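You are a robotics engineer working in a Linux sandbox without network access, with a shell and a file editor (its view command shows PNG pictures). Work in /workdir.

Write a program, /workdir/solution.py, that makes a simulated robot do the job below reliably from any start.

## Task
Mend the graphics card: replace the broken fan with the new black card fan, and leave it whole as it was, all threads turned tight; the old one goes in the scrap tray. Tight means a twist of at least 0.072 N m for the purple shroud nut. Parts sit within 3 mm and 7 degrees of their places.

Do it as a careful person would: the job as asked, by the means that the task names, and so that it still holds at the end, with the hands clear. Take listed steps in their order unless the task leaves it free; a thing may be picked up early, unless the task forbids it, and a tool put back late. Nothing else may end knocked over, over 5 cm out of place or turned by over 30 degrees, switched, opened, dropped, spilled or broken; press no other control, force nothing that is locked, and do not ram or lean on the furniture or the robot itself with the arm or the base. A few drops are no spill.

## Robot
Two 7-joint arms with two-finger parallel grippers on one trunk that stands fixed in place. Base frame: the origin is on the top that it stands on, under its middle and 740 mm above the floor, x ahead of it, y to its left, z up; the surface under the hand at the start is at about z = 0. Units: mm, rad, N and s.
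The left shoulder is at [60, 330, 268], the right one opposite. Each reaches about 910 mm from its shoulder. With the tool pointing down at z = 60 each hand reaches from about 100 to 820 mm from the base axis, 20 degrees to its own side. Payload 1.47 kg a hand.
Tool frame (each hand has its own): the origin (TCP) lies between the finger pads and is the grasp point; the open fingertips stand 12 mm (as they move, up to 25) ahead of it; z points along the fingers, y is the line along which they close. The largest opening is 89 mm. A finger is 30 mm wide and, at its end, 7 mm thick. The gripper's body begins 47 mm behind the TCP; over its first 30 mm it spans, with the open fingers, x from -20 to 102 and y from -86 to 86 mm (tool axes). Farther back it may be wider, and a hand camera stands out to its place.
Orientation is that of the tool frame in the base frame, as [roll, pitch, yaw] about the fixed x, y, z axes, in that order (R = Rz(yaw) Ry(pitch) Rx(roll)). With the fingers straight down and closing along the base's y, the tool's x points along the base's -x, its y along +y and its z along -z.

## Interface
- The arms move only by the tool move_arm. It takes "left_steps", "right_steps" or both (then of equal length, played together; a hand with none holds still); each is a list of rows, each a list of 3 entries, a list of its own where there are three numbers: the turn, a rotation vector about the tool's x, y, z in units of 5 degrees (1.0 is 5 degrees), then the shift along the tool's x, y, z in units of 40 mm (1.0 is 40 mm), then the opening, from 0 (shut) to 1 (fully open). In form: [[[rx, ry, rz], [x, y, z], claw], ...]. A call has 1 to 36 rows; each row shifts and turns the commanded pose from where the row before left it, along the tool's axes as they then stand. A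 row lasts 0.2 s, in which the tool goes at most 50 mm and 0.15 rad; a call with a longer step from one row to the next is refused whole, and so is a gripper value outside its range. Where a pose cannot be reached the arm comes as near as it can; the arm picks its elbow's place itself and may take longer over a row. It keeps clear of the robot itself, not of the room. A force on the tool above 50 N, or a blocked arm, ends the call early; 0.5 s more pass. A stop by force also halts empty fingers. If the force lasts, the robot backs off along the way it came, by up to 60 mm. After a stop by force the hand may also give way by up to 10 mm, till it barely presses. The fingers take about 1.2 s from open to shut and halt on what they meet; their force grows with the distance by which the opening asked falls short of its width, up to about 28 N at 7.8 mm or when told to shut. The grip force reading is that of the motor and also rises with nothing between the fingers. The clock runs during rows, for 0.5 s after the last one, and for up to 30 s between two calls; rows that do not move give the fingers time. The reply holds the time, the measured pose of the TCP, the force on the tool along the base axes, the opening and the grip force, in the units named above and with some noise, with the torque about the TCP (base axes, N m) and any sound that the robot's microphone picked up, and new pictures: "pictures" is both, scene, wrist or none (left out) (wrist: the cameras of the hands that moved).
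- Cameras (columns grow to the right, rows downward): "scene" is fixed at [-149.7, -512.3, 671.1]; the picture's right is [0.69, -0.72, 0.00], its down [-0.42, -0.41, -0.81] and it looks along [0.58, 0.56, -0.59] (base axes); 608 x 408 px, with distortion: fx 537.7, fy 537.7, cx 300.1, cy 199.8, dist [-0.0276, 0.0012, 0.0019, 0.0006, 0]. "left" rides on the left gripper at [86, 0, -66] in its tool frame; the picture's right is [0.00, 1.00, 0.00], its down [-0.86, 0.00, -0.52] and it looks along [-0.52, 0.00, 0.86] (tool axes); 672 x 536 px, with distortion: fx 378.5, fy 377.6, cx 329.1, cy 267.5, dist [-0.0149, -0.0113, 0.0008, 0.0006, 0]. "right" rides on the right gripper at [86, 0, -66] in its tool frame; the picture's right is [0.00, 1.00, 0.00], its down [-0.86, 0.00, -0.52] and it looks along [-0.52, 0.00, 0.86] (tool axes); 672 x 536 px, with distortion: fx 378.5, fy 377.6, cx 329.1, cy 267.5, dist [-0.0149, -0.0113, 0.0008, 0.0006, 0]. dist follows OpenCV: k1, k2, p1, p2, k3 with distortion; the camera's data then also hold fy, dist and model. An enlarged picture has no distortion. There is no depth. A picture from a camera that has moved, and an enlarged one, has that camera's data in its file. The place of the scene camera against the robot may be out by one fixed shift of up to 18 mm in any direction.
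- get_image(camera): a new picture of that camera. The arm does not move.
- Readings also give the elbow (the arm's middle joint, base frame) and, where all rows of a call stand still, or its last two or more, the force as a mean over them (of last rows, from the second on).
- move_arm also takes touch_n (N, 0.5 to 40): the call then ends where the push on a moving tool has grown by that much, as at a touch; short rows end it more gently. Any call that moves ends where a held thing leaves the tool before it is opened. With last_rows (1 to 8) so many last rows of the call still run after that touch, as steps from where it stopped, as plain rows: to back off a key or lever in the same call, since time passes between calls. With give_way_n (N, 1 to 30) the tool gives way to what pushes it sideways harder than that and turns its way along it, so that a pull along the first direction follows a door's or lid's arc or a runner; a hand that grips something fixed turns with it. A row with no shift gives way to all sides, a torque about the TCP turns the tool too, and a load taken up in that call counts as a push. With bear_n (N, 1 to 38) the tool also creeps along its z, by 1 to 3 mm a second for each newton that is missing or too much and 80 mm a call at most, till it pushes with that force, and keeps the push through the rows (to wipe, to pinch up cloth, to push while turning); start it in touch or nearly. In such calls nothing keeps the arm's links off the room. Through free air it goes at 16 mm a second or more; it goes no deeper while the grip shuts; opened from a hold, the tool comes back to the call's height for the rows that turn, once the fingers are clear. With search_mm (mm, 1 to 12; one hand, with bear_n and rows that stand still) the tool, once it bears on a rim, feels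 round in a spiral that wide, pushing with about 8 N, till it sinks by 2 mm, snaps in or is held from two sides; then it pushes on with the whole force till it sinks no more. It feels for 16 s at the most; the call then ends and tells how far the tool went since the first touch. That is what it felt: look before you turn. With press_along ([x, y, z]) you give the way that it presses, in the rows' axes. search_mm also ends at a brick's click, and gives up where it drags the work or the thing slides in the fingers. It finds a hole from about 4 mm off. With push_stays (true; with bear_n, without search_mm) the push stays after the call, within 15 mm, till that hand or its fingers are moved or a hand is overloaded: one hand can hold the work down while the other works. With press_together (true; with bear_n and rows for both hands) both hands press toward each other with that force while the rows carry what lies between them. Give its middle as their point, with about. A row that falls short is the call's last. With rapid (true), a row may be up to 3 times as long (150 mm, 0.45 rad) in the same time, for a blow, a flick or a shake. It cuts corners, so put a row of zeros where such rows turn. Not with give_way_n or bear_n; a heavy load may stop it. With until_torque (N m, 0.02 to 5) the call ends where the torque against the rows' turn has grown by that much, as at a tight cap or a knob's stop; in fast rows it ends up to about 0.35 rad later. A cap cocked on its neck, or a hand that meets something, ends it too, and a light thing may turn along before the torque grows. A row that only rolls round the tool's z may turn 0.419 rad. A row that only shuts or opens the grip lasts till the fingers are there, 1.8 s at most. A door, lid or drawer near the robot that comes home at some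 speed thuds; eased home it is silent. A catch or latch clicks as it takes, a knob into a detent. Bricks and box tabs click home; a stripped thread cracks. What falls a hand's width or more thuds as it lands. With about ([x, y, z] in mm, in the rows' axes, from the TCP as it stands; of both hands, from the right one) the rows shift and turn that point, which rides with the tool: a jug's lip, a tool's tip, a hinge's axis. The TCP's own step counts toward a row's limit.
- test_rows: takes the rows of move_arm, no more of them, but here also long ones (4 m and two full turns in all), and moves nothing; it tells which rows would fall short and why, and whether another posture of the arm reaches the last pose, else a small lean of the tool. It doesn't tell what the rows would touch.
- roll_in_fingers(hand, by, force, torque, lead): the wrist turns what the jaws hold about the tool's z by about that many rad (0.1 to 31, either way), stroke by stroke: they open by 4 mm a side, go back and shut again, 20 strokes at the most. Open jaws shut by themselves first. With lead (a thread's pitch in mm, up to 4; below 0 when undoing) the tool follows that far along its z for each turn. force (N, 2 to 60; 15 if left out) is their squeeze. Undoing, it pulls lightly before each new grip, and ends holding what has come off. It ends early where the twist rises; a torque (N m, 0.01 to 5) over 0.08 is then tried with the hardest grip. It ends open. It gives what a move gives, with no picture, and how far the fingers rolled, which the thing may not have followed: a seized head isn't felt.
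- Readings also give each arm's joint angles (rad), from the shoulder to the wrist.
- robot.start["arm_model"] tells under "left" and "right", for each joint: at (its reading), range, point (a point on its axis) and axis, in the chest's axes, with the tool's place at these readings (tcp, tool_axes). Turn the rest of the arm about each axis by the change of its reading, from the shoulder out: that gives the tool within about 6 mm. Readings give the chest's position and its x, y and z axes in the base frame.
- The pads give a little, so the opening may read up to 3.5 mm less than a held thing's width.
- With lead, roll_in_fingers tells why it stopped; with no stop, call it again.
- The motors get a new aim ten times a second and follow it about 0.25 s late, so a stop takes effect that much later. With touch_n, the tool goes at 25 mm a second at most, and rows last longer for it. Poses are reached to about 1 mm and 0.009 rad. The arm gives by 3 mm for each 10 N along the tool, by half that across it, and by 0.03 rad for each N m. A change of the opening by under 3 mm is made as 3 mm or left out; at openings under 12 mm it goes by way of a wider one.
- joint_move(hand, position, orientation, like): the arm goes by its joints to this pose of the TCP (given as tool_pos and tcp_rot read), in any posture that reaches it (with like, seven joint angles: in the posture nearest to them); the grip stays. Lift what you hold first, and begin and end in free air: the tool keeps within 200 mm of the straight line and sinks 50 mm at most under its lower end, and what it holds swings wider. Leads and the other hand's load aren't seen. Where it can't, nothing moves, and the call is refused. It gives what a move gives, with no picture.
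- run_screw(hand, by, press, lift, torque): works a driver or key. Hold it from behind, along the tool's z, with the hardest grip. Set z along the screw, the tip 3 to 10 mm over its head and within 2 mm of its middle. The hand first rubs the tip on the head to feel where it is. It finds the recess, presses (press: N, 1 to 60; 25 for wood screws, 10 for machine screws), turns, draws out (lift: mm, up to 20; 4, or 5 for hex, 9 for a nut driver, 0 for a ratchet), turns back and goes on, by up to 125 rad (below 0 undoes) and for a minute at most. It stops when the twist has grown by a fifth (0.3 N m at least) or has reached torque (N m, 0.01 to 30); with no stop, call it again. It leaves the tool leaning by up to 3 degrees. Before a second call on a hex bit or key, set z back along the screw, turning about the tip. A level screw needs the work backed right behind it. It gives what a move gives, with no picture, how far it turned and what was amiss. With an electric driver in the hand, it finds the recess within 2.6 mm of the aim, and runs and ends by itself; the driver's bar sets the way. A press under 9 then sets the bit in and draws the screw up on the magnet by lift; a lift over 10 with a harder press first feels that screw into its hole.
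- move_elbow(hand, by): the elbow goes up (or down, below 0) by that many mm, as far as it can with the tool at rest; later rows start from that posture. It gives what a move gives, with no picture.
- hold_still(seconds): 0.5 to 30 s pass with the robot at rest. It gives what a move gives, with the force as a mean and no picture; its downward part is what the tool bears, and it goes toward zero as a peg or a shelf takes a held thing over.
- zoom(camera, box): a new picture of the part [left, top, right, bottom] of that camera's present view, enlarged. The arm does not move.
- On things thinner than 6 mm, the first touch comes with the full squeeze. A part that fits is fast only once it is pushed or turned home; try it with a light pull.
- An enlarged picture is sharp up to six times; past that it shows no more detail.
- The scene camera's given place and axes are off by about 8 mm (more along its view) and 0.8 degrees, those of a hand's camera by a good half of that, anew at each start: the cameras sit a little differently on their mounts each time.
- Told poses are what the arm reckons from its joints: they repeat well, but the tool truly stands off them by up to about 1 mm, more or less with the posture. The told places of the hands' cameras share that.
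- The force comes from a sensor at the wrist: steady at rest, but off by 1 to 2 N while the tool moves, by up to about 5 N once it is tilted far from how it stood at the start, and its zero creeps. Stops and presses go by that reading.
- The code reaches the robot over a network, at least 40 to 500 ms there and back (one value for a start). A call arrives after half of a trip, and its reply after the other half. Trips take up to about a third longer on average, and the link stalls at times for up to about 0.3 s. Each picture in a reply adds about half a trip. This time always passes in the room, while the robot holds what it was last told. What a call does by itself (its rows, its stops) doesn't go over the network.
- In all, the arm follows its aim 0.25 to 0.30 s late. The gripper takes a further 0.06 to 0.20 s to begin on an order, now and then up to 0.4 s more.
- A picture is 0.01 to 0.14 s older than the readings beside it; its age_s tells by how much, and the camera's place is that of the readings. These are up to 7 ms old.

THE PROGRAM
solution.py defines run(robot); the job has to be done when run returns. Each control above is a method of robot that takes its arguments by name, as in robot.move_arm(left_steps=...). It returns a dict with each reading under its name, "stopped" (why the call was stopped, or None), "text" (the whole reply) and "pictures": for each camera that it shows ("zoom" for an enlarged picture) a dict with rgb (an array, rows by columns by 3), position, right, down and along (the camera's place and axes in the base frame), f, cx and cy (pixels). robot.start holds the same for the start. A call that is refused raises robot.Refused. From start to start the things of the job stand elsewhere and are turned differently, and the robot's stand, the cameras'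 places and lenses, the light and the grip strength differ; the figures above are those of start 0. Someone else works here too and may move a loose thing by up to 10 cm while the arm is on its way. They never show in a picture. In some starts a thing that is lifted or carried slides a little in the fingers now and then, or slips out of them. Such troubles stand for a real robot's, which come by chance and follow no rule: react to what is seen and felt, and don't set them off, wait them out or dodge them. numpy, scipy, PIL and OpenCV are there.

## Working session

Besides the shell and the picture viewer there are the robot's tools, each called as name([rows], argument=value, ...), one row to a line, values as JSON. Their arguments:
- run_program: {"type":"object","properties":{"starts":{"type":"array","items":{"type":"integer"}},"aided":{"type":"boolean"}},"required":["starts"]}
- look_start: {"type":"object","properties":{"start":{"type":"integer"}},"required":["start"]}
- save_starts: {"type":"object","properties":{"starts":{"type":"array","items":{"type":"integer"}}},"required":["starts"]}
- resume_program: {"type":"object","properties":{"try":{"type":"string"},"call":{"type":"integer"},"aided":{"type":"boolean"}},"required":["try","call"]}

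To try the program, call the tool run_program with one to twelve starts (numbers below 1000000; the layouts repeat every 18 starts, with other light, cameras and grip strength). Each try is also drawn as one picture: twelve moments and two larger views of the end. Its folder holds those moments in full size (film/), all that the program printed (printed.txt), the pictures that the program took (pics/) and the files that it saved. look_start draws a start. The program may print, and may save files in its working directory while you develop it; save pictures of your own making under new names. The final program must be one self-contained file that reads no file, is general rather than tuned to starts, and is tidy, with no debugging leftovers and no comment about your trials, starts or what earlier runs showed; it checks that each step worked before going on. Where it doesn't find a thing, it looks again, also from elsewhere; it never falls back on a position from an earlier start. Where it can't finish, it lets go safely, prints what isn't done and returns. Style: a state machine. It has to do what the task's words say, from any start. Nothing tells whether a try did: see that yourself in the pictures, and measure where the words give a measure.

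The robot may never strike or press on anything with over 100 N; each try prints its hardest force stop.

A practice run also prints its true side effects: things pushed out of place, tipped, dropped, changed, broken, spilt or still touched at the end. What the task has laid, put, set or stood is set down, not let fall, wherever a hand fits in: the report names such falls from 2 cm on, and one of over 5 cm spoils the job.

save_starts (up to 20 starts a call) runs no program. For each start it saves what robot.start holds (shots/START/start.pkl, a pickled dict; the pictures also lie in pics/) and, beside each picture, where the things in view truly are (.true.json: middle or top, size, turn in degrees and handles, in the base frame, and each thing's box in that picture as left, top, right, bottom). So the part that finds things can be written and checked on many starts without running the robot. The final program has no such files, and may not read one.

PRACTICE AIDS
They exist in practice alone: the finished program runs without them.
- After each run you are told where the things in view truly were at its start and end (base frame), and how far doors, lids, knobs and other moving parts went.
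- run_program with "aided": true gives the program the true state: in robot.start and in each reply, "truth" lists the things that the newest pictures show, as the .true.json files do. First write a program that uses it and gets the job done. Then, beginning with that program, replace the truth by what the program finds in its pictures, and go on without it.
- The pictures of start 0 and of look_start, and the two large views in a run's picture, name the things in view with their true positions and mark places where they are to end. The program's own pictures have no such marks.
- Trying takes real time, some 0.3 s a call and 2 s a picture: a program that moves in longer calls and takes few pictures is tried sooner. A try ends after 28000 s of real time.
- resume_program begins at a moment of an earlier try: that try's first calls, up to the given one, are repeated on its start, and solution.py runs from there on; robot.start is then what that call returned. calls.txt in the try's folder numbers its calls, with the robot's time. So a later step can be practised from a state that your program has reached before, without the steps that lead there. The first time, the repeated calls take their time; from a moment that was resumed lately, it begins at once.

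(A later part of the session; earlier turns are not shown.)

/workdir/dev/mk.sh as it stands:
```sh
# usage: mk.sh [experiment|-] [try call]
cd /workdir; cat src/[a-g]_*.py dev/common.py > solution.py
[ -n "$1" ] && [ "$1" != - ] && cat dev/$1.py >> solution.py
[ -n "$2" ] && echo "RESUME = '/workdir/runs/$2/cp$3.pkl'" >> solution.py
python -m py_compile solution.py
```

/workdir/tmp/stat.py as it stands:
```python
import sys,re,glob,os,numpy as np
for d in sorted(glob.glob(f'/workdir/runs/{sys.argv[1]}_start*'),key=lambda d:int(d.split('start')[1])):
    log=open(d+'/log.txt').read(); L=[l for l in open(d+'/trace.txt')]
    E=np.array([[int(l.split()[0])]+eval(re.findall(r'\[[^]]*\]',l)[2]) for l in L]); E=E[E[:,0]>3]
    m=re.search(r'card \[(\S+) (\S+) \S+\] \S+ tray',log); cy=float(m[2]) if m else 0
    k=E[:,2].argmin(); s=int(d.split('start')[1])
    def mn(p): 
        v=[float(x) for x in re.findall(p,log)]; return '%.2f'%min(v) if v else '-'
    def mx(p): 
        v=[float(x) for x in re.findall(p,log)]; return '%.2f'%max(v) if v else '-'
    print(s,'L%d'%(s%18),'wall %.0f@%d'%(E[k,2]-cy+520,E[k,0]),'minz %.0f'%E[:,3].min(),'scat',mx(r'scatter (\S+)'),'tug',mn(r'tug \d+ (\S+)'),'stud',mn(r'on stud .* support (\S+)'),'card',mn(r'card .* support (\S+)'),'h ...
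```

run_program(starts=[249,234,237,242,245,248,251,267])

```text
start 249: the program ran to its end; ended at 2007 s after 780 calls; force stops 0; side effects: none; picture: runs/046_start249/film.png
truly, at the start (base frame, mm): black card fan middle [230.0, -14.0, 36.0], turned -90.0 degrees; black card fan middle [30.0, -158.0, 6.0], turned -29.0 degrees; white fan shroud middle [230.0, -50.0, 45.0], turned -90.0 degrees; purple shroud nut middle [209.0, 26.0, 52.0], turned -90.0 degrees; purple shroud nut middle [251.0, 26.0, 52.0], turned -90.0 degrees; purple shroud nut middle [209.0, -126.0, 52.0], turned -90.0 degrees; purple shroud nut middle [251.0, -126.0, 52.0], turned -90.0 degrees; broken fan middle [230.0, -86.0, 36.0], turned -90.0 degrees; scrap tray top [215.0, 180.0, 4.0], turned -90.0 degrees; graphics card leaflet middle [444.0, -185.0, 133.0], turned -82.0 degrees; scrap tray middle [215.0, 180.0, 12.0], turned -90.0 degrees; twin fan card middle [230.0, -50.0, 34.0], turned -90.0 degrees; blue controller card middle [290.0, 413.0, 36.0], turned -90.0 degrees; yellow backup module middle [180.0, 395.0, 20.0], turned -90.0 degrees
truly, at the end (base frame, mm): black card fan middle [230.0, -14.0, 36.0], turned -90.0 degrees; black card fan middle [230.0, -86.0, 36.0], turned 0.0 degrees; white fan shroud middle [229.0, -50.0, 45.0], turned -90.0 degrees; purple shroud nut middle [209.0, 26.0, 52.0], turned -17.0 degrees; purple shroud nut middle [251.0, 26.0, 52.0], turned -32.0 degrees; purple shroud nut middle [209.0, -126.0, 52.0], turned -41.0 degrees; purple shroud nut middle [251.0, -126.0, 52.0], turned -22.0 degrees; broken fan middle [213.0, 180.0, 10.0], turned -90.0 degrees; scrap tray top [215.0, 180.0, 4.0], turned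 -90.0 degrees; twin fan card middle [230.0, -50.0, 34.0], turned -90.0 degrees; scrap tray middle [215.0, 180.0, 12.0], turned -90.0 degrees; graphics card leaflet middle [444.0, -185.0, 133.0], turned -82.0 degrees; yellow backup module middle [180.0, 395.0, 20.0], turned -90.0 degrees; blue controller card middle [290.0, 413.0, 36.0], turned -90.0 degrees
The card is mended.

start 234: the program ran to its end; ended at 1722 s after 749 calls; force stops 0; side effects: none; picture: runs/046_start234/film.png
truly, at the start (base frame, mm): black card fan middle [330.0, -64.0, 36.0], turned -90.0 degrees; black card fan middle [430.0, -196.0, 6.0], turned 92.0 degrees; white fan shroud middle [330.0, -100.0, 45.0], turned -90.0 degrees; purple shroud nut middle [309.0, -24.0, 52.0], turned -90.0 degrees; purple shroud nut middle [351.0, -24.0, 52.0], turned -90.0 degrees; purple shroud nut middle [309.0, -176.0, 52.0], turned -90.0 degrees; purple shroud nut middle [351.0, -176.0, 52.0], turned -90.0 degrees; broken fan middle [330.0, -136.0, 36.0], turned -90.0 degrees; scrap tray top [315.0, 130.0, 4.0], turned -90.0 degrees; graphics card leaflet middle [610.0, -208.0, 133.0], turned -95.0 degrees; scrap tray middle [315.0, 130.0, 12.0], turned -90.0 degrees; twin fan card middle [330.0, -100.0, 34.0], turned -90.0 degrees; blue controller card middle [390.0, 363.0, 36.0], turned -90.0 degrees; yellow backup module middle [280.0, 345.0, 20.0], turned -90.0 degrees; black cage fan middle [290.0, 415.0, 22.0], turned -90.0 degrees
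truly, at the end (base frame, mm): black card fan middle [330.0, -64.0, 36.0], turned -90.0 degrees; black card fan middle [330.0, -136.0, 36.0], turned 0.0 degrees; white fan shroud middle [329.0, -100.0, 45.0], turned -90.0 degrees; purple shroud nut middle [309.0, -24.0, 52.0], turned -38.0 degrees; purple shroud nut middle [351.0, -24.0, 52.0], turned -42.0 degrees; purple shroud nut middle [309.0, -176.0, 52.0], turned -30.0 degrees; purple shroud nut middle [351.0, -176.0, 52.0], turned -29.0 degrees; broken fan middle [315.0, 129.0, 10.0], turned -90.0 degrees; scrap tray top [315.0, 130.0, 4.0], turned -90.0 degrees; twin fan card middle [330.0, -100.0, 34.0], turned -90.0 degrees; scrap tray middle [315.0, 130.0, 12.0], turned -90.0 degrees; graphics card leaflet middle [610.0, -208.0, 133.0], turned -95.0 degrees; yellow backup module middle [280.0, 345.0, 20.0], turned -90.0 degrees; blue controller card middle [390.0, 363.0, 36.0], turned -90.0 degrees
seat_fan: the new fan slipped out of the fingers
The card is mended.

start 237: the program ran to its end; ended at 1949 s after 863 calls; force stops 0; side effects: none; picture: runs/046_start237/film.png
truly, at the start (base frame, mm): black card fan middle [180.0, -14.0, 36.0], turned -90.0 degrees; black card fan middle [293.0, 58.0, 6.0], turned -49.0 degrees; white fan shroud middle [180.0, -50.0, 45.0], turned -90.0 degrees; purple shroud nut middle [159.0, 26.0, 52.0], turned -90.0 degrees; purple shroud nut middle [201.0, 26.0, 52.0], turned -90.0 degrees; purple shroud nut middle [159.0, -126.0, 52.0], turned -90.0 degrees; purple shroud nut middle [201.0, -126.0, 52.0], turned -90.0 degrees; broken fan middle [180.0, -86.0, 36.0], turned -90.0 degrees; scrap tray top [165.0, 180.0, 4.0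], turned -90.0 degrees; graphics card leaflet middle [450.0, 9.0, 133.0], turned -88.0 degrees; scrap tray middle [165.0, 180.0, 12.0], turned -90.0 degrees; twin fan card middle [180.0, -50.0, 34.0], turned -90.0 degrees; blue controller card middle [240.0, 413.0, 36.0], turned -90.0 degrees
truly, at the end (base frame, mm): black card fan middle [180.0, -15.0, 36.0], turned -90.0 degrees; black card fan middle [180.0, -86.0, 36.0], turned -90.0 degrees; white fan shroud middle [180.0, -50.0, 45.0], turned -90.0 degrees; purple shroud nut middle [159.0, 26.0, 52.0], turned -28.0 degrees; purple shroud nut middle [201.0, 26.0, 52.0], turned -16.0 degrees; purple shroud nut middle [159.0, -126.0, 52.0], turned -31.0 degrees; purple shroud nut middle [201.0, -126.0, 52.0], turned -31.0 degrees; broken fan middle [165.0, 180.0, 10.0], turned -90.0 degrees; scrap tray top [165.0, 180.0, 4.0], turned -90.0 degrees; twin fan card middle [180.0, -50.0, 34.0], turned -90.0 degrees; scrap tray middle [165.0, 180.0, 12.0], turned -90.0 degrees; graphics card leaflet middle [450.0, 9.0, 133.0], turned -88.0 degrees; yellow backup module middle [130.0, 395.0, 20.0], turned -90.0 degrees; blue controller card middle [240.0, 413.0, 36.0], turned -90.0 degrees
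fit_shroud: the shroud slipped out of the fingers
fit_shroud: the shroud slipped out of the fingers
The card is mended.

start 242: the program ran to its end; ended at 1795 s after 790 calls; force stops 0; side effects: none; picture: runs/046_start242/film.png
truly, at the start (base frame, mm): black card fan middle [280.0, -14.0, 36.0], turned -90.0 degrees; black card fan middle [186.0, -227.0, 6.0], turned 136.0 degrees; white fan shroud middle [280.0, -50.0, 45.0], turned -90.0 degrees; purple shroud nut middle [259.0, 26.0, 52.0], turned -90.0 degrees; purple shroud nut middle [301.0, 26.0, 52.0], turned -90.0 degrees; purple shroud nut middle [259.0, -126.0, 52.0], turned -90.0 degrees; purple shroud nut middle [301.0, -126.0, 52.0], turned -90.0 degrees; broken fan middle [280.0, -86.0, 36.0], turned -90.0 degrees; scrap tray top [265.0, 180.0, 4.0], turned -90.0 degrees; scrap tray middle [265.0, 180.0, 12.0], turned -90.0 degrees; graphics card leaflet middle [551.0, -103.0, 133.0], turned -95.0 degrees; twin fan card middle [280.0, -50.0, 34.0], turned -90.0 degrees; blue controller card middle [340.0, 413.0, 36.0], turned -90.0 degrees; yellow backup module middle [230.0, 395.0, 20.0], turned -90.0 degrees
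truly, at the end (base frame, mm): black card fan middle [281.0, -14.0, 36.0], turned -90.0 degrees; black card fan middle [280.0, -86.0, 36.0], turned 180.0 degrees; white fan shroud middle [281.0, -50.0, 45.0], turned -90.0 degrees; purple shroud nut middle [259.0, 26.0, 52.0], turned -29.0 degrees; purple shroud nut middle [301.0, 26.0, 52.0], turned -49.0 degrees; purple shroud nut middle [259.0, -126.0, 52.0], turned -43.0 degrees; purple shroud nut middle [301.0, -126.0, 52.0], turned -31.0 degrees; broken fan middle [265.0, 181.0, 10.0], turned -90.0 degrees; scrap tray top [265.0, 180.0, 4.0], turned -90.0 degrees; twin fan card middle [280.0, -50.0, 34.0], turned -90.0 degrees; scrap tray middle [265.0, 180.0, 12.0], turned -90.0 degrees; graphics card leaflet middle [551.0, -103.0, 133.0], turned -95.0 degrees; yellow backup module middle [230.0, 395.0, 20.0], turned -90.0 degrees; blue controller card middle [340.0, 413.0, 36.0], turned -90.0 degrees
The card is mended.

start 245: the program ran to its end; ended at 1918 s after 779 calls; force stops 0; side effects: none; picture: runs/046_start245/film.png
truly, at the start (base frame, mm): black card fan middle [330.0, 36.0, 36.0], turned -90.0 degrees; black card fan middle [345.0, -190.0, 6.0], turned 171.0 degrees; white fan shroud middle [330.0, 0.0, 45.0], turned -90.0 degrees; purple shroud nut middle [309.0, 76.0, 52.0], turned -90.0 degrees; purple shroud nut middle [351.0, 76.0, 52.0], turned -90.0 degrees; purple shroud nut middle [309.0, -76.0, 52.0], turned -90.0 degrees; purple shroud nut middle [351.0, -76.0, 52.0], turned -90.0 degrees; broken fan middle [330.0, -36.0, 36.0], turned -90.0 degrees; scrap tray top [315.0, 230.0, 4.0], turned -90.0 degrees; graphics card leaflet middle [558.0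, 84.0, 133.0], turned -101.0 degrees; twin fan card middle [330.0, 0.0, 34.0], turned -90.0 degrees; scrap tray middle [315.0, 230.0, 12.0], turned -90.0 degrees; blue controller card middle [390.0, 463.0, 36.0], turned -90.0 degrees; yellow backup module middle [280.0, 445.0, 20.0], turned -90.0 degrees
truly, at the end (base frame, mm): black card fan middle [330.0, 36.0, 36.0], turned -90.0 degrees; black card fan middle [330.0, -36.0, 36.0], turned -90.0 degrees; white fan shroud middle [330.0, 1.0, 45.0], turned -90.0 degrees; purple shroud nut middle [309.0, 76.0, 52.0], turned -52.0 degrees; purple shroud nut middle [351.0, 76.0, 52.0], turned -39.0 degrees; purple shroud nut middle [309.0, -76.0, 52.0], turned -48.0 degrees; purple shroud nut middle [351.0, -76.0, 52.0], turned -41.0 degrees; broken fan middle [316.0, 230.0, 10.0], turned -90.0 degrees; scrap tray top [315.0, 230.0, 4.0], turned -90.0 degrees; twin fan card middle [330.0, 0.0, 34.0], turned -90.0 degrees; scrap tray middle [315.0, 230.0, 12.0], turned -90.0 degrees; graphics card leaflet middle [558.0, 84.0, 133.0], turned -101.0 degrees; yellow backup module middle [280.0, 445.0, 20.0], turned -90.0 degrees; blue controller card middle [390.0, 463.0, 36.0], turned -90.0 degrees
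The card is mended.

start 248: the program ran to its end; ended at 1972 s after 845 calls; force stops 0; side effects: none; picture: runs/046_start248/film.png
truly, at the start (base frame, mm): black card fan middle [280.0, -64.0, 36.0], turned -90.0 degrees; black card fan middle [336.0, -305.0, 6.0], turned -121.0 degrees; white fan shroud middle [280.0, -100.0, 45.0], turned -90.0 degrees; purple shroud nut middle [259.0, -24.0, 52.0], turned -90.0 degrees; purple shroud nut middle [301.0, -24.0, 52.0], turned -90.0 degrees; purple shroud nut middle [259.0, -176.0, 52.0], turned -90.0 degrees; purple shroud nut middle [301.0, -176.0, 52.0], turned -90.0 degrees; broken fan middle [280.0, -136.0, 36.0], turned -90.0 degrees; scrap tray top [265.0, 130.0, 4.0], turned -90.0 degrees; graphics card leaflet middle [507.0, -228.0, 133.0], turned -95.0 degrees; scrap tray middle [265.0, 130.0, 12.0], turned -90.0 degrees; twin fan card middle [280.0, -100.0, 34.0], turned -90.0 degrees; blue controller card middle [340.0, 363.0, 36.0], turned -90.0 degrees; yellow backup module middle [230.0, 345.0, 20.0], turned -90.0 degrees
truly, at the end (base frame, mm): black card fan middle [280.0, -64.0, 36.0], turned -90.0 degrees; black card fan middle [280.0, -135.0, 36.0], turned -90.0 degrees; white fan shroud middle [279.0, -99.0, 45.0], turned -90.0 degrees; purple shroud nut middle [259.0, -24.0, 52.0], turned -43.0 degrees; purple shroud nut middle [301.0, -24.0, 52.0], turned -29.0 degrees; purple shroud nut middle [259.0, -176.0, 52.0], turned -46.0 degrees; purple shroud nut middle [301.0, -176.0, 52.0], turned -32.0 degrees; broken fan middle [266.0, 130.0, 10.0], turned -90.0 degrees; scrap tray top [265.0, 130.0, 4.0], turned -90.0 degrees; twin fan card middle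 [280.0, -100.0, 34.0], turned -90.0 degrees; scrap tray middle [265.0, 130.0, 12.0], turned -90.0 degrees; graphics card leaflet middle [507.0, -228.0, 133.0], turned -95.0 degrees; yellow backup module middle [230.0, 345.0, 20.0], turned -90.0 degrees; blue controller card middle [340.0, 363.0, 36.0], turned -90.0 degrees
fit_shroud: the shroud slipped out of the fingers
start_nut: the fingers missed the nut
The card is mended.

start 251: the program ran to its end; ended at 1841 s after 797 calls; force stops 0; side effects: none; picture: runs/046_start251/film.png
truly, at the start (base frame, mm): black card fan middle [280.0, -14.0, 36.0], turned -90.0 degrees; black card fan middle [263.0, -242.0, 6.0], turned -29.0 degrees; white fan shroud middle [280.0, -50.0, 45.0], turned -90.0 degrees; purple shroud nut middle [259.0, 26.0, 52.0], turned -90.0 degrees; purple shroud nut middle [301.0, 26.0, 52.0], turned -90.0 degrees; purple shroud nut middle [259.0, -126.0, 52.0], turned -90.0 degrees; purple shroud nut middle [301.0, -126.0, 52.0], turned -90.0 degrees; broken fan middle [280.0, -86.0, 36.0], turned -90.0 degrees; scrap tray top [265.0, 180.0, 4.0], turned -90.0 degrees; graphics card leaflet middle [500.0, -163.0, 133.0], turned -94.0 degrees; twin fan card middle [280.0, -50.0, 34.0], turned -90.0 degrees; scrap tray middle [265.0, 180.0, 12.0], turned -90.0 degrees; blue controller card middle [340.0, 413.0, 36.0], turned -90.0 degrees; yellow backup module middle [230.0, 395.0, 20.0], turned -90.0 degrees
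truly, at the end (base frame, mm): black card fan middle [281.0, -15.0, 36.0], turned -90.0 degrees; black card fan middle [280.0, -86.0, 36.0], turned 90.0 degrees; white fan shroud middle [280.0, -49.0, 45.0], turned -90.0 degrees; purple shroud nut middle [259.0, 26.0, 52.0], turned -43.0 degrees; purple shroud nut middle [301.0, 26.0, 52.0], turned -31.0 degrees; purple shroud nut middle [259.0, -126.0, 52.0], turned -40.0 degrees; purple shroud nut middle [301.0, -126.0, 52.0], turned -28.0 degrees; broken fan middle [265.0, 181.0, 10.0], turned -90.0 degrees; scrap tray top [265.0, 180.0, 4.0], turned -90.0 degrees; twin fan card middle [280.0, -50.0, 34.0], turned -90.0 degrees; scrap tray middle [265.0, 180.0, 12.0], turned -90.0 degrees; graphics card leaflet middle [500.0, -163.0, 133.0], turned -94.0 degrees; yellow backup module middle [230.0, 395.0, 20.0], turned -90.0 degrees; blue controller card middle [340.0, 413.0, 36.0], turned -90.0 degrees
The card is mended.

start 267: the program ran to its end; ended at 1874 s after 792 calls; force stops 0; side effects: none; picture: runs/046_start267/film.png
truly, at the start (base frame, mm): black card fan middle [230.0, -14.0, 36.0], turned -90.0 degrees; black card fan middle [30.0, -158.0, 6.0], turned -29.0 degrees; white fan shroud middle [230.0, -50.0, 45.0], turned -90.0 degrees; purple shroud nut middle [209.0, 26.0, 52.0], turned -90.0 degrees; purple shroud nut middle [251.0, 26.0, 52.0], turned -90.0 degrees; purple shroud nut middle [209.0, -126.0, 52.0], turned -90.0 degrees; purple shroud nut middle [251.0, -126.0, 52.0], turned -90.0 degrees; broken fan middle [230.0, -86.0, 36.0], turned -90.0 degrees; scrap tray top [215.0, 180.0, 4.0], turned -90.0 degrees; graphics card leaflet middle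 [444.0, -185.0, 133.0], turned -82.0 degrees; twin fan card middle [230.0, -50.0, 34.0], turned -90.0 degrees; scrap tray middle [215.0, 180.0, 12.0], turned -90.0 degrees; blue controller card middle [290.0, 413.0, 36.0], turned -90.0 degrees
truly, at the end (base frame, mm): black card fan middle [231.0, -15.0, 36.0], turned -90.0 degrees; black card fan middle [230.0, -86.0, 36.0], turned 0.0 degrees; white fan shroud middle [229.0, -50.0, 45.0], turned -91.0 degrees; purple shroud nut middle [209.0, 26.0, 52.0], turned -27.0 degrees; purple shroud nut middle [251.0, 26.0, 52.0], turned -28.0 degrees; purple shroud nut middle [209.0, -126.0, 52.0], turned -44.0 degrees; purple shroud nut middle [251.0, -126.0, 52.0], turned -26.0 degrees; broken fan middle [214.0, 180.0, 10.0], turned -90.0 degrees; scrap tray top [215.0, 180.0, 4.0], turned -90.0 degrees; twin fan card middle [230.0, -50.0, 34.0], turned -90.0 degrees; scrap tray middle [215.0, 180.0, 12.0], turned -90.0 degrees; graphics card leaflet middle [444.0, -185.0, 133.0], turned -82.0 degrees; yellow backup module middle [180.0, 395.0, 20.0], turned -90.0 degrees; blue controller card middle [290.0, 413.0, 36.0], turned -90.0 degrees
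The card is mended.
```

```bash
cd /workdir; python tmp/stat.py 046; grep -h "SOUND" runs/04[46]_start*/log.txt | sed 's/^ *[0-9]* //' | sort | uniq -c | sort -rn | head; grep -h twist runs/046_start*/log.txt | cut -c1-150 | head -8; ls runs/046_start249/pics | head -20; ls tmp | head -100
```

```text
234 L0 wall 196@500 minz 500 scat 0.19 tug -0.23 stud 0.86 card 0.67 hand 0.80 felt 0 miss 0.7 1.3 !! 1
237 L3 wall 59@518 minz 493 scat 0.10 tug -0.10 stud 0.97 card 0.76 hand 0.80 felt 2 miss 0.5 1.4 !! 2
242 L8 wall 84@36 minz 491 scat 0.14 tug -0.41 stud 0.95 card 0.78 hand 0.80 felt 2 miss 1.3 0.9 !! 0
245 L11 wall 116@10 minz 450 scat 0.12 tug -0.50 stud 0.95 card 0.68 hand 0.79 felt 1 miss 1.0 1.3 !! 0
248 L14 wall 131@581 minz 502 scat 0.09 tug -0.42 stud 0.95 card 0.74 hand 0.80 felt 1 miss 0.9 1.4 !! 2
249 L15 wall 46@37 minz 428 scat 0.20 tug -0.19 stud 0.95 card 0.64 hand 0.80 felt 3 miss 0.7 1.6 !! 0
251 L17 wall 137@426 minz 493 scat 0.10 tug -0.32 stud 0.97 card 0.71 hand 0.78 felt 2 miss 0.4 1.7 !! 0
267 L15 wall 42@37 minz 434 scat 0.07 tug -0.50 stud 0.88 card 0.78 hand 0.88 felt 2 miss 0.4 1.5 !! 0
   495 twist 0.002 [0.06 0.05 0.06 0.09 0.08 0.10 0.11 0.15 0.15 0.18] 15.100
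   579 twist 0.006 [0.07 0.06 0.10 0.10 0.11 0.09 0.12 0.15 0.16] 14.800
   660 twist 0.007 [0.04 0.06 0.08 0.14 0.14 0.11 0.14] 15.100
   739 twist 0.008 [0.11 0.13 0.14 0.15] 14.800
   569 twist 0.002 [0.08 0.08 0.11 0.11 0.12 0.19] 14.800
   654 twist 0.002 [-0.01 -0.01 -0.01 -0.01 -0.00 0.01 -0.01 0.01 -0.00 -0.01 -0.00 -0.01 -0.01 -0.02 -0.01 -0.00 -0.01 -0.01 -0.00 -0.02 -0.01 -0.00 
   680 twist 0.000 [0.02 0.03 0.05 0.05 0.06 0.10 0.09 0.10 0.12 0.14 0.13 0.15] 15.300
   768 twist 0.001 [0.05 0.07 0.06 0.07 0.10 0.12 0.12 0.14 0.14 0.13] 16.000
000_left.json
000_left.png
000_right.json
000_right.png
000_scene.json
000_scene.png
007_right.json
007_right.png
011_right.json
011_right.png
015_right.json
015_right.png
018_right.json
018_right.png
022_zoom.json
022_zoom.png
024_zoom.json
024_zoom.png
026_zoom.json
026_zoom.png
a.png
b.png
cal1.py
cal2.py
cal3.py
col.py
cp.py
cp0.pkl
d77.py
d82.py
d82b.py
e1.py
e2.py
e3.py
e4.py
e5.py
e6.py
ed.py
elbow.py
leaf.png
lg.sh
lib.py
log.txt
m.png
m2.png
mont.py
mounts.pkl
p1.py
p2.py
p3.py
plan.py
sc0.png
sc1.png
sc2.png
src_v1
src_v2
src_v3
src_v5
src_v6
st.py
stat.py
t1.py
t10.py
t11.py
t12.py
t13.py
t2.py
t3.py
t4.py
t5.py
t6.py
t7.py
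t8.py
t9.py
tr.py
v1.py
v2.py
v3.py
v4.py
v5.py
v6.py
w1.py
w2.py
w3.py
w4.py
w5.py
w6.py
```

View /workdir/runs/046_start249/film.png

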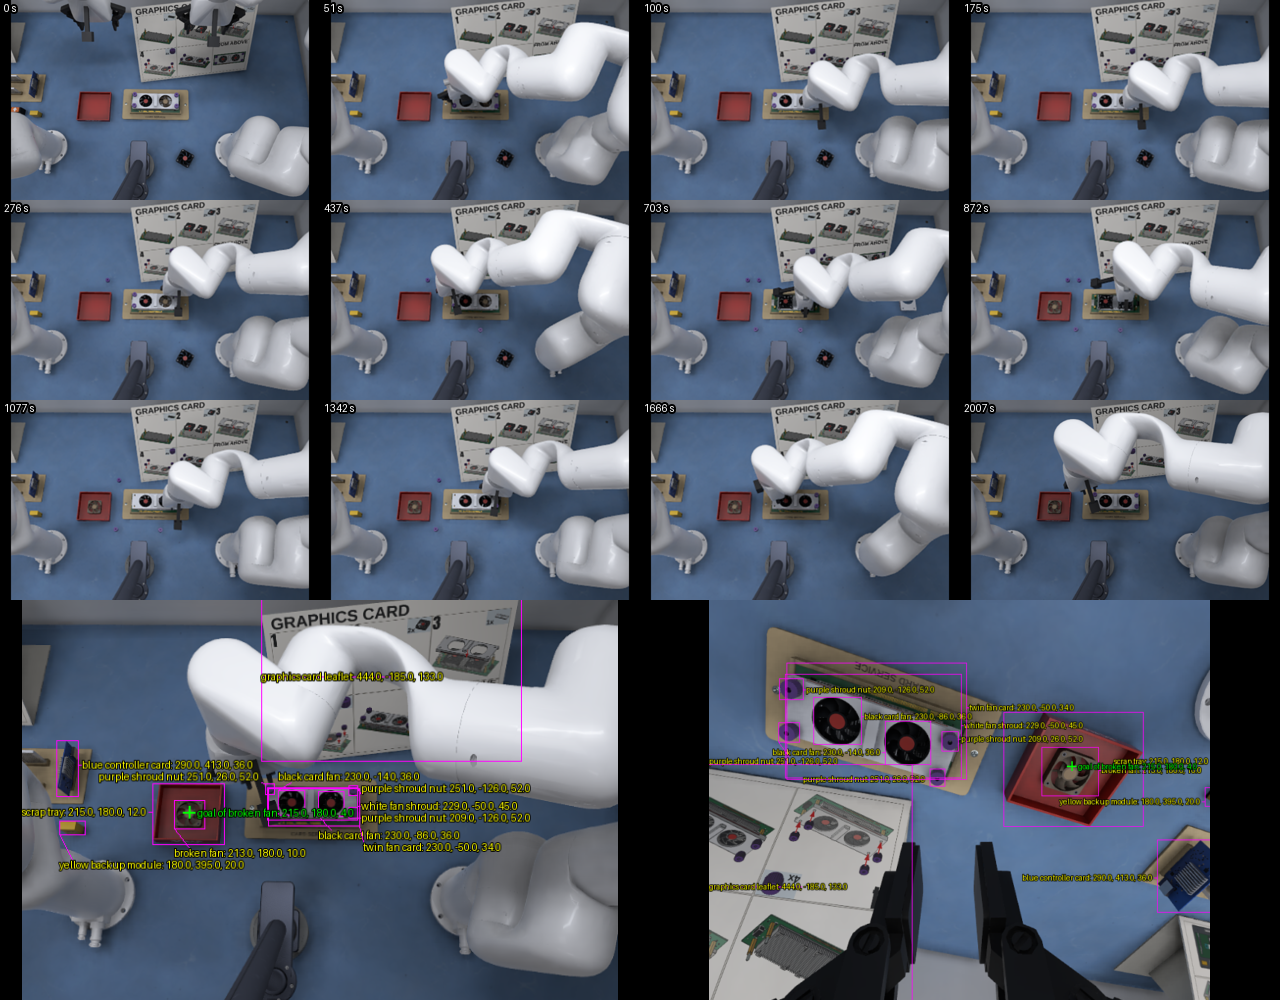

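View /workdir/tmp/leaf.png

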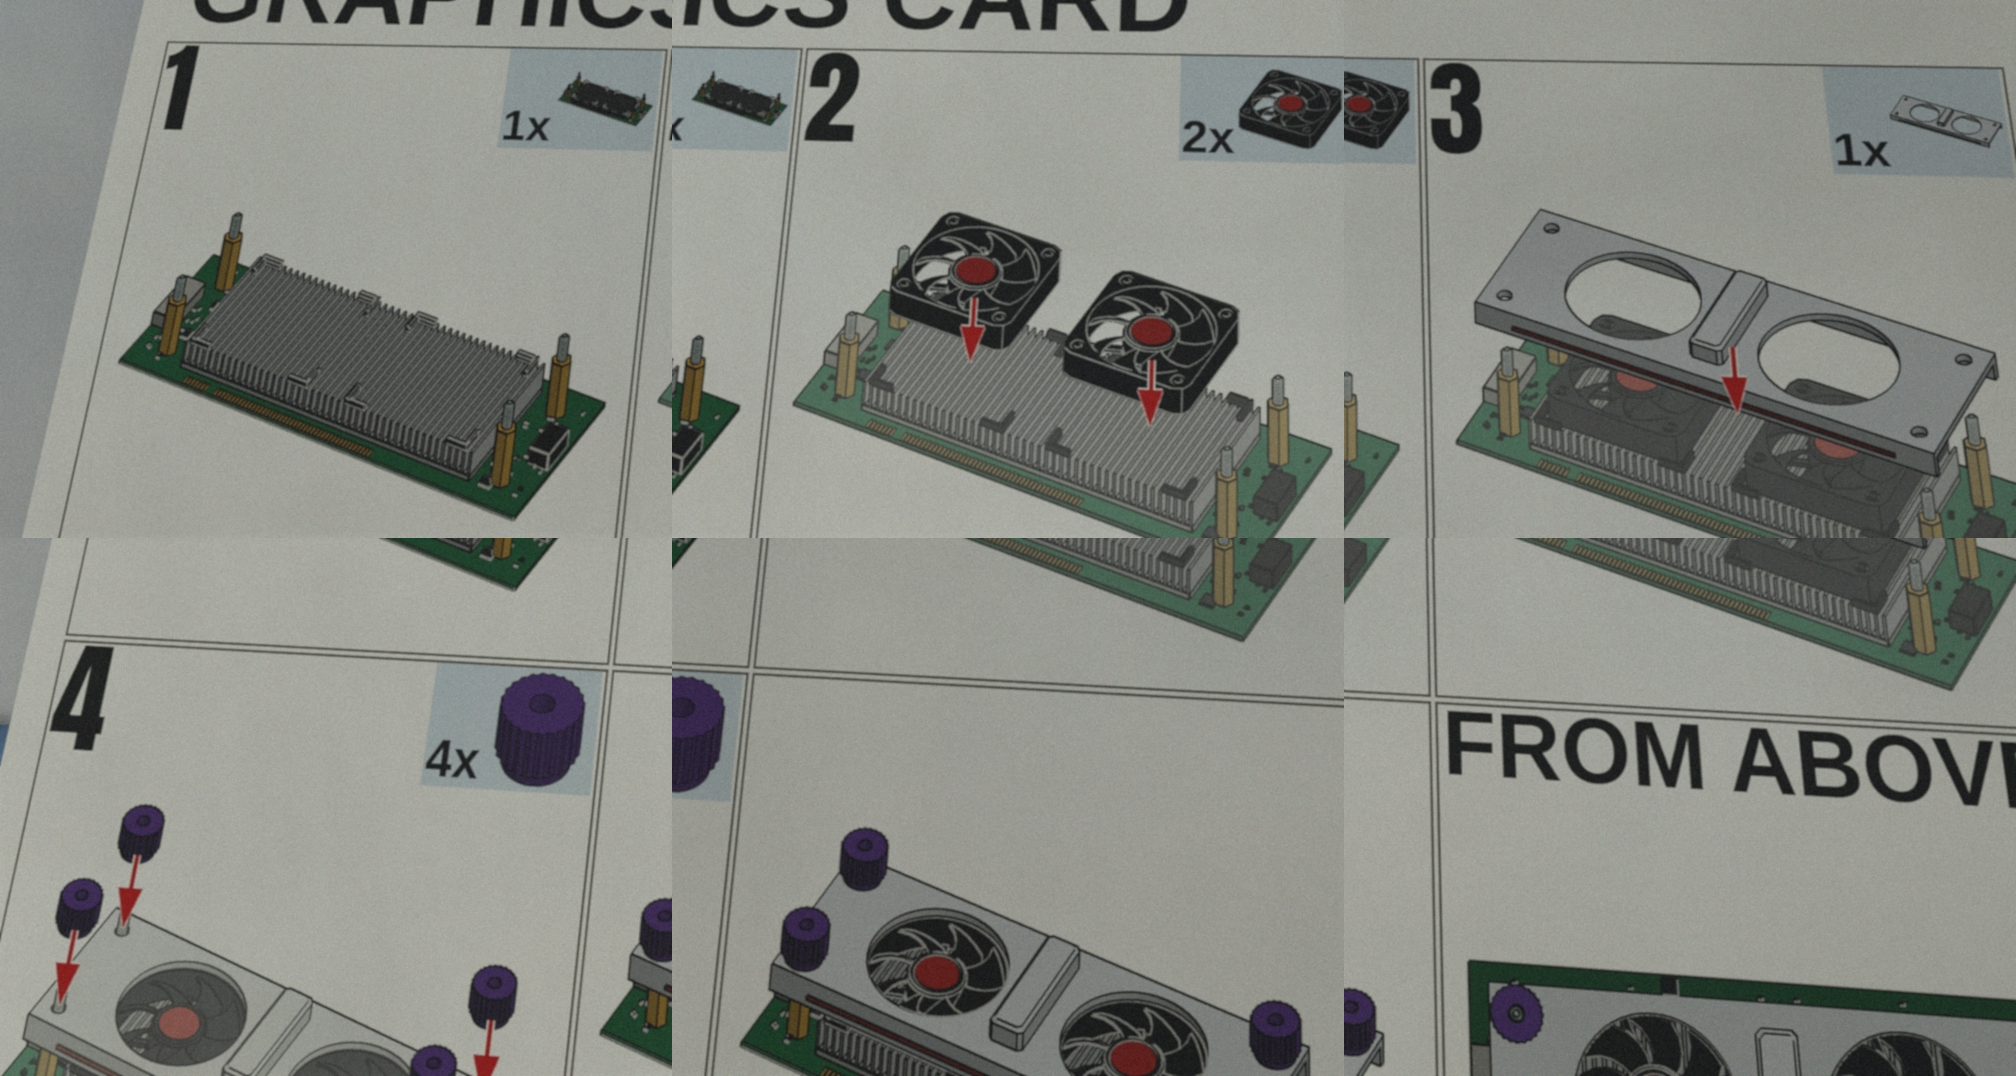

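```bash
cd /workdir; cat dev/e_drop.py; grep -h -B1 -A1 "felt" runs/046_start*/log.txt | cut -c1-200 | head -50; grep -h twist runs/04[46]_start*/log.txt | awk '{print NF-4}' | sort -n | uniq -c
```

```text
_carry, _cp = Hand.carry, checkpoint
def checkpoint(repair, state):
    _cp(repair, state); DEV['phase'] = repair.steps_done
def carry(self, goal):
    arm, part = self.arm, self.held
    rng = DEV.setdefault('rng', np.random.default_rng(int(abs(self.bench.mount[:3, 3]).sum() * 1e6)))
    key, done = (self.parts.index(part), DEV['phase']), DEV.setdefault('done', set())
    if key not in done:
        done.add(key)
        if rng.random() < (0.5 if part.kind is NUT else 0.9):
            arm.go(arm.spot.at(max(self.route_for(goal)[-1].z, arm.spot.z)), stride=10)
            path = arm.plan(self.route_for(goal), 18, 0.13)[:30]
            n = rng.integers(0, len(path)); path += path[-1:] * 3
            part_path = path[:n] + [(s, arm.opening + 10) for s, _ in path[n:n + 3]]
            self.bench.reply = arm.robot.move_arm(**arm.rows(part_path)); arm.spot, arm.aim = part_path[-1][0], part_path[-1][0].pose
            if self.bench.reply['stopped']: arm.adopt(arm.spot.heading)
            note('DROP', part.name, arm.place)
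            arm.gap = arm.opening; arm.move(arm.opening + 4, rest=3); arm.move(0, rest=2)
            self.check_hold()
    _carry(self, goal)
Hand.carry = carry
_p2 = print
def print(*a, **k):
    if 'file' not in k and 'slipped' in str(a[0]): return _print('!!', DEV['calls'], *a, file=LOG, flush=True)
    _p2(*a, **k)
   707 STOP stopped in row 1 (right hand): it sank and bears again, or is held from two sides; the commanded pose is now t [200.6, 25.3, 77.2]
   707 felt [-2.23 -0.24 -0.35] [-2.18 -0.67 5.84] stopped in row 1 (right hand): it sank and bears again, or is held from two sides; the commanded pose is now the measured one
== tighten_nut turn 2 call 710 t 1479.2
--
   795 STOP stopped in row 1 (right hand): it sank and bears again, or is held from two sides; the commanded pose is now t [158.5, 26.2, 79.2]
   795 felt [-2.28 0.96 0.23] [-2.37 -0.80 5.58] stopped in row 1 (right hand): it sank and bears again, or is held from two sides; the commanded pose is now the measured one
== tighten_nut turn 3 call 798 t 1730.9
--
   457 STOP stopped in row 1 (right hand): it sank and bears again, or is held from two sides; the commanded pose is now t [258.5, -125.8, 76.9]
   457 felt [-0.77 0.13 -1.21] [0.96 0.37 4.71] stopped in row 1 (right hand): it sank and bears again, or is held from two sides; the commanded pose is now the measured one
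== tighten_nut turn 0 call 460 t 853.2
--
   643 STOP stopped in row 1 (right hand): it sank and bears again, or is held from two sides; the commanded pose is now t [299.3, 26.3, 77.8]
   643 felt [-1.72 0.72 0.11] [-1.32 0.14 4.17] stopped in row 1 (right hand): it sank and bears again, or is held from two sides; the commanded pose is now the measured one
== tighten_nut turn 2 call 646 t 1350.3
--
   337 lowered [0.08 0.43 1.90] [-0.50 -0.60 -0.20]
   338 felt [-0.46 0.11 0.20] [-0.03 -0.65 5.13] None
== seat_fan turn 0 call 341 t 743.0
--
   693 STOP stopped in row 1 (right hand): it sank and bears again, or is held from two sides; the commanded pose is now t [302.3, -23.8, 77.1]
   693 felt [1.27 -0.94 -0.40] [1.15 0.11 5.08] stopped in row 1 (right hand): it sank and bears again, or is held from two sides; the commanded pose is now the measured one
== tighten_nut turn 2 call 696 t 1507.8
--
   529 STOP stopped in row 1 (right hand): it sank and bears again, or is held from two sides; the commanded pose is now t [251.7, -126.3, 77.2]
   529 felt [0.72 -1.17 -0.84] [0.05 -1.53 5.11] stopped in row 1 (right hand): it sank and bears again, or is held from two sides; the commanded pose is now the measured one
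== tighten_nut turn 1 call 532 t 1240.9
--
   623 STOP stopped in row 1 (right hand): it sank and bears again, or is held from two sides; the commanded pose is now t [252.2, 25.9, 76.6]
   623 felt [-0.85 -0.91 -0.68] [-0.91 -0.99 4.84] stopped in row 1 (right hand): it sank and bears again, or is held from two sides; the commanded pose is now the measured one
== tighten_nut turn 2 call 626 t 1510.6
--
   714 lowered [-0.25 0.23 3.50] [0.20 -0.40 -0.10]
   715 felt [-1.71 -0.25 -1.00] [0.91 -0.22 4.91] None
== tighten_nut turn 3 call 718 t 1789.8
--
   621 STOP stopped in row 1 (right hand): it sank and bears again, or is held from two sides; the commanded pose is now t [300.3, 24.9, 77.5]
   621 felt [-1.24 -0.41 -0.31] [-1.36 -0.93 5.42] stopped in row 1 (right hand): it sank and bears again, or is held from two sides; the commanded pose is now the measured one
== tighten_nut turn 2 call 624 t 1350.8
--
   729 lowered [-0.32 -0.23 2.88] [-0.90 0.20 -2.30]
   730 felt [-1.19 -0.06 -0.01] [-1.08 -0.27 5.48] None
== tighten_nut turn 3 call 733 t 1634.1
--
   369 STOP stopped in row 1 (right hand): it sank and bears again, or is held from two sides; the commanded pose is now t [228.9, -86.0, 57.9]
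   369 felt [-0.22 -0.51 0.26] [-0.78 0.81 5.76] stopped in row 1 (right hand): it sank and bears again, or is held from two sides; the commanded pose is now the measured one
== seat_fan turn 0 call 372 t 781.0
--
   621 lowered [-0.11 0.10 3.90] [-0.50 -0.30 -0.80]
   622 felt [-1.57 1.28 -0.50] [-0.44 -0.15 4.84] None
      3 4
      5 5
     13 6
     14 7
      4 8
      8 9
      4 10
      1 11
      3 12
      1 13
      2 14
      2 15
      2 16
      1 17
      1 18
      2 19
      2 20
      3 21
      1 22
      2 23
      5 26
```

```bash
cd /workdir; cp -r src tmp/src_v7; sh dev/mk.sh e_drop
```

```text
(no output)
```

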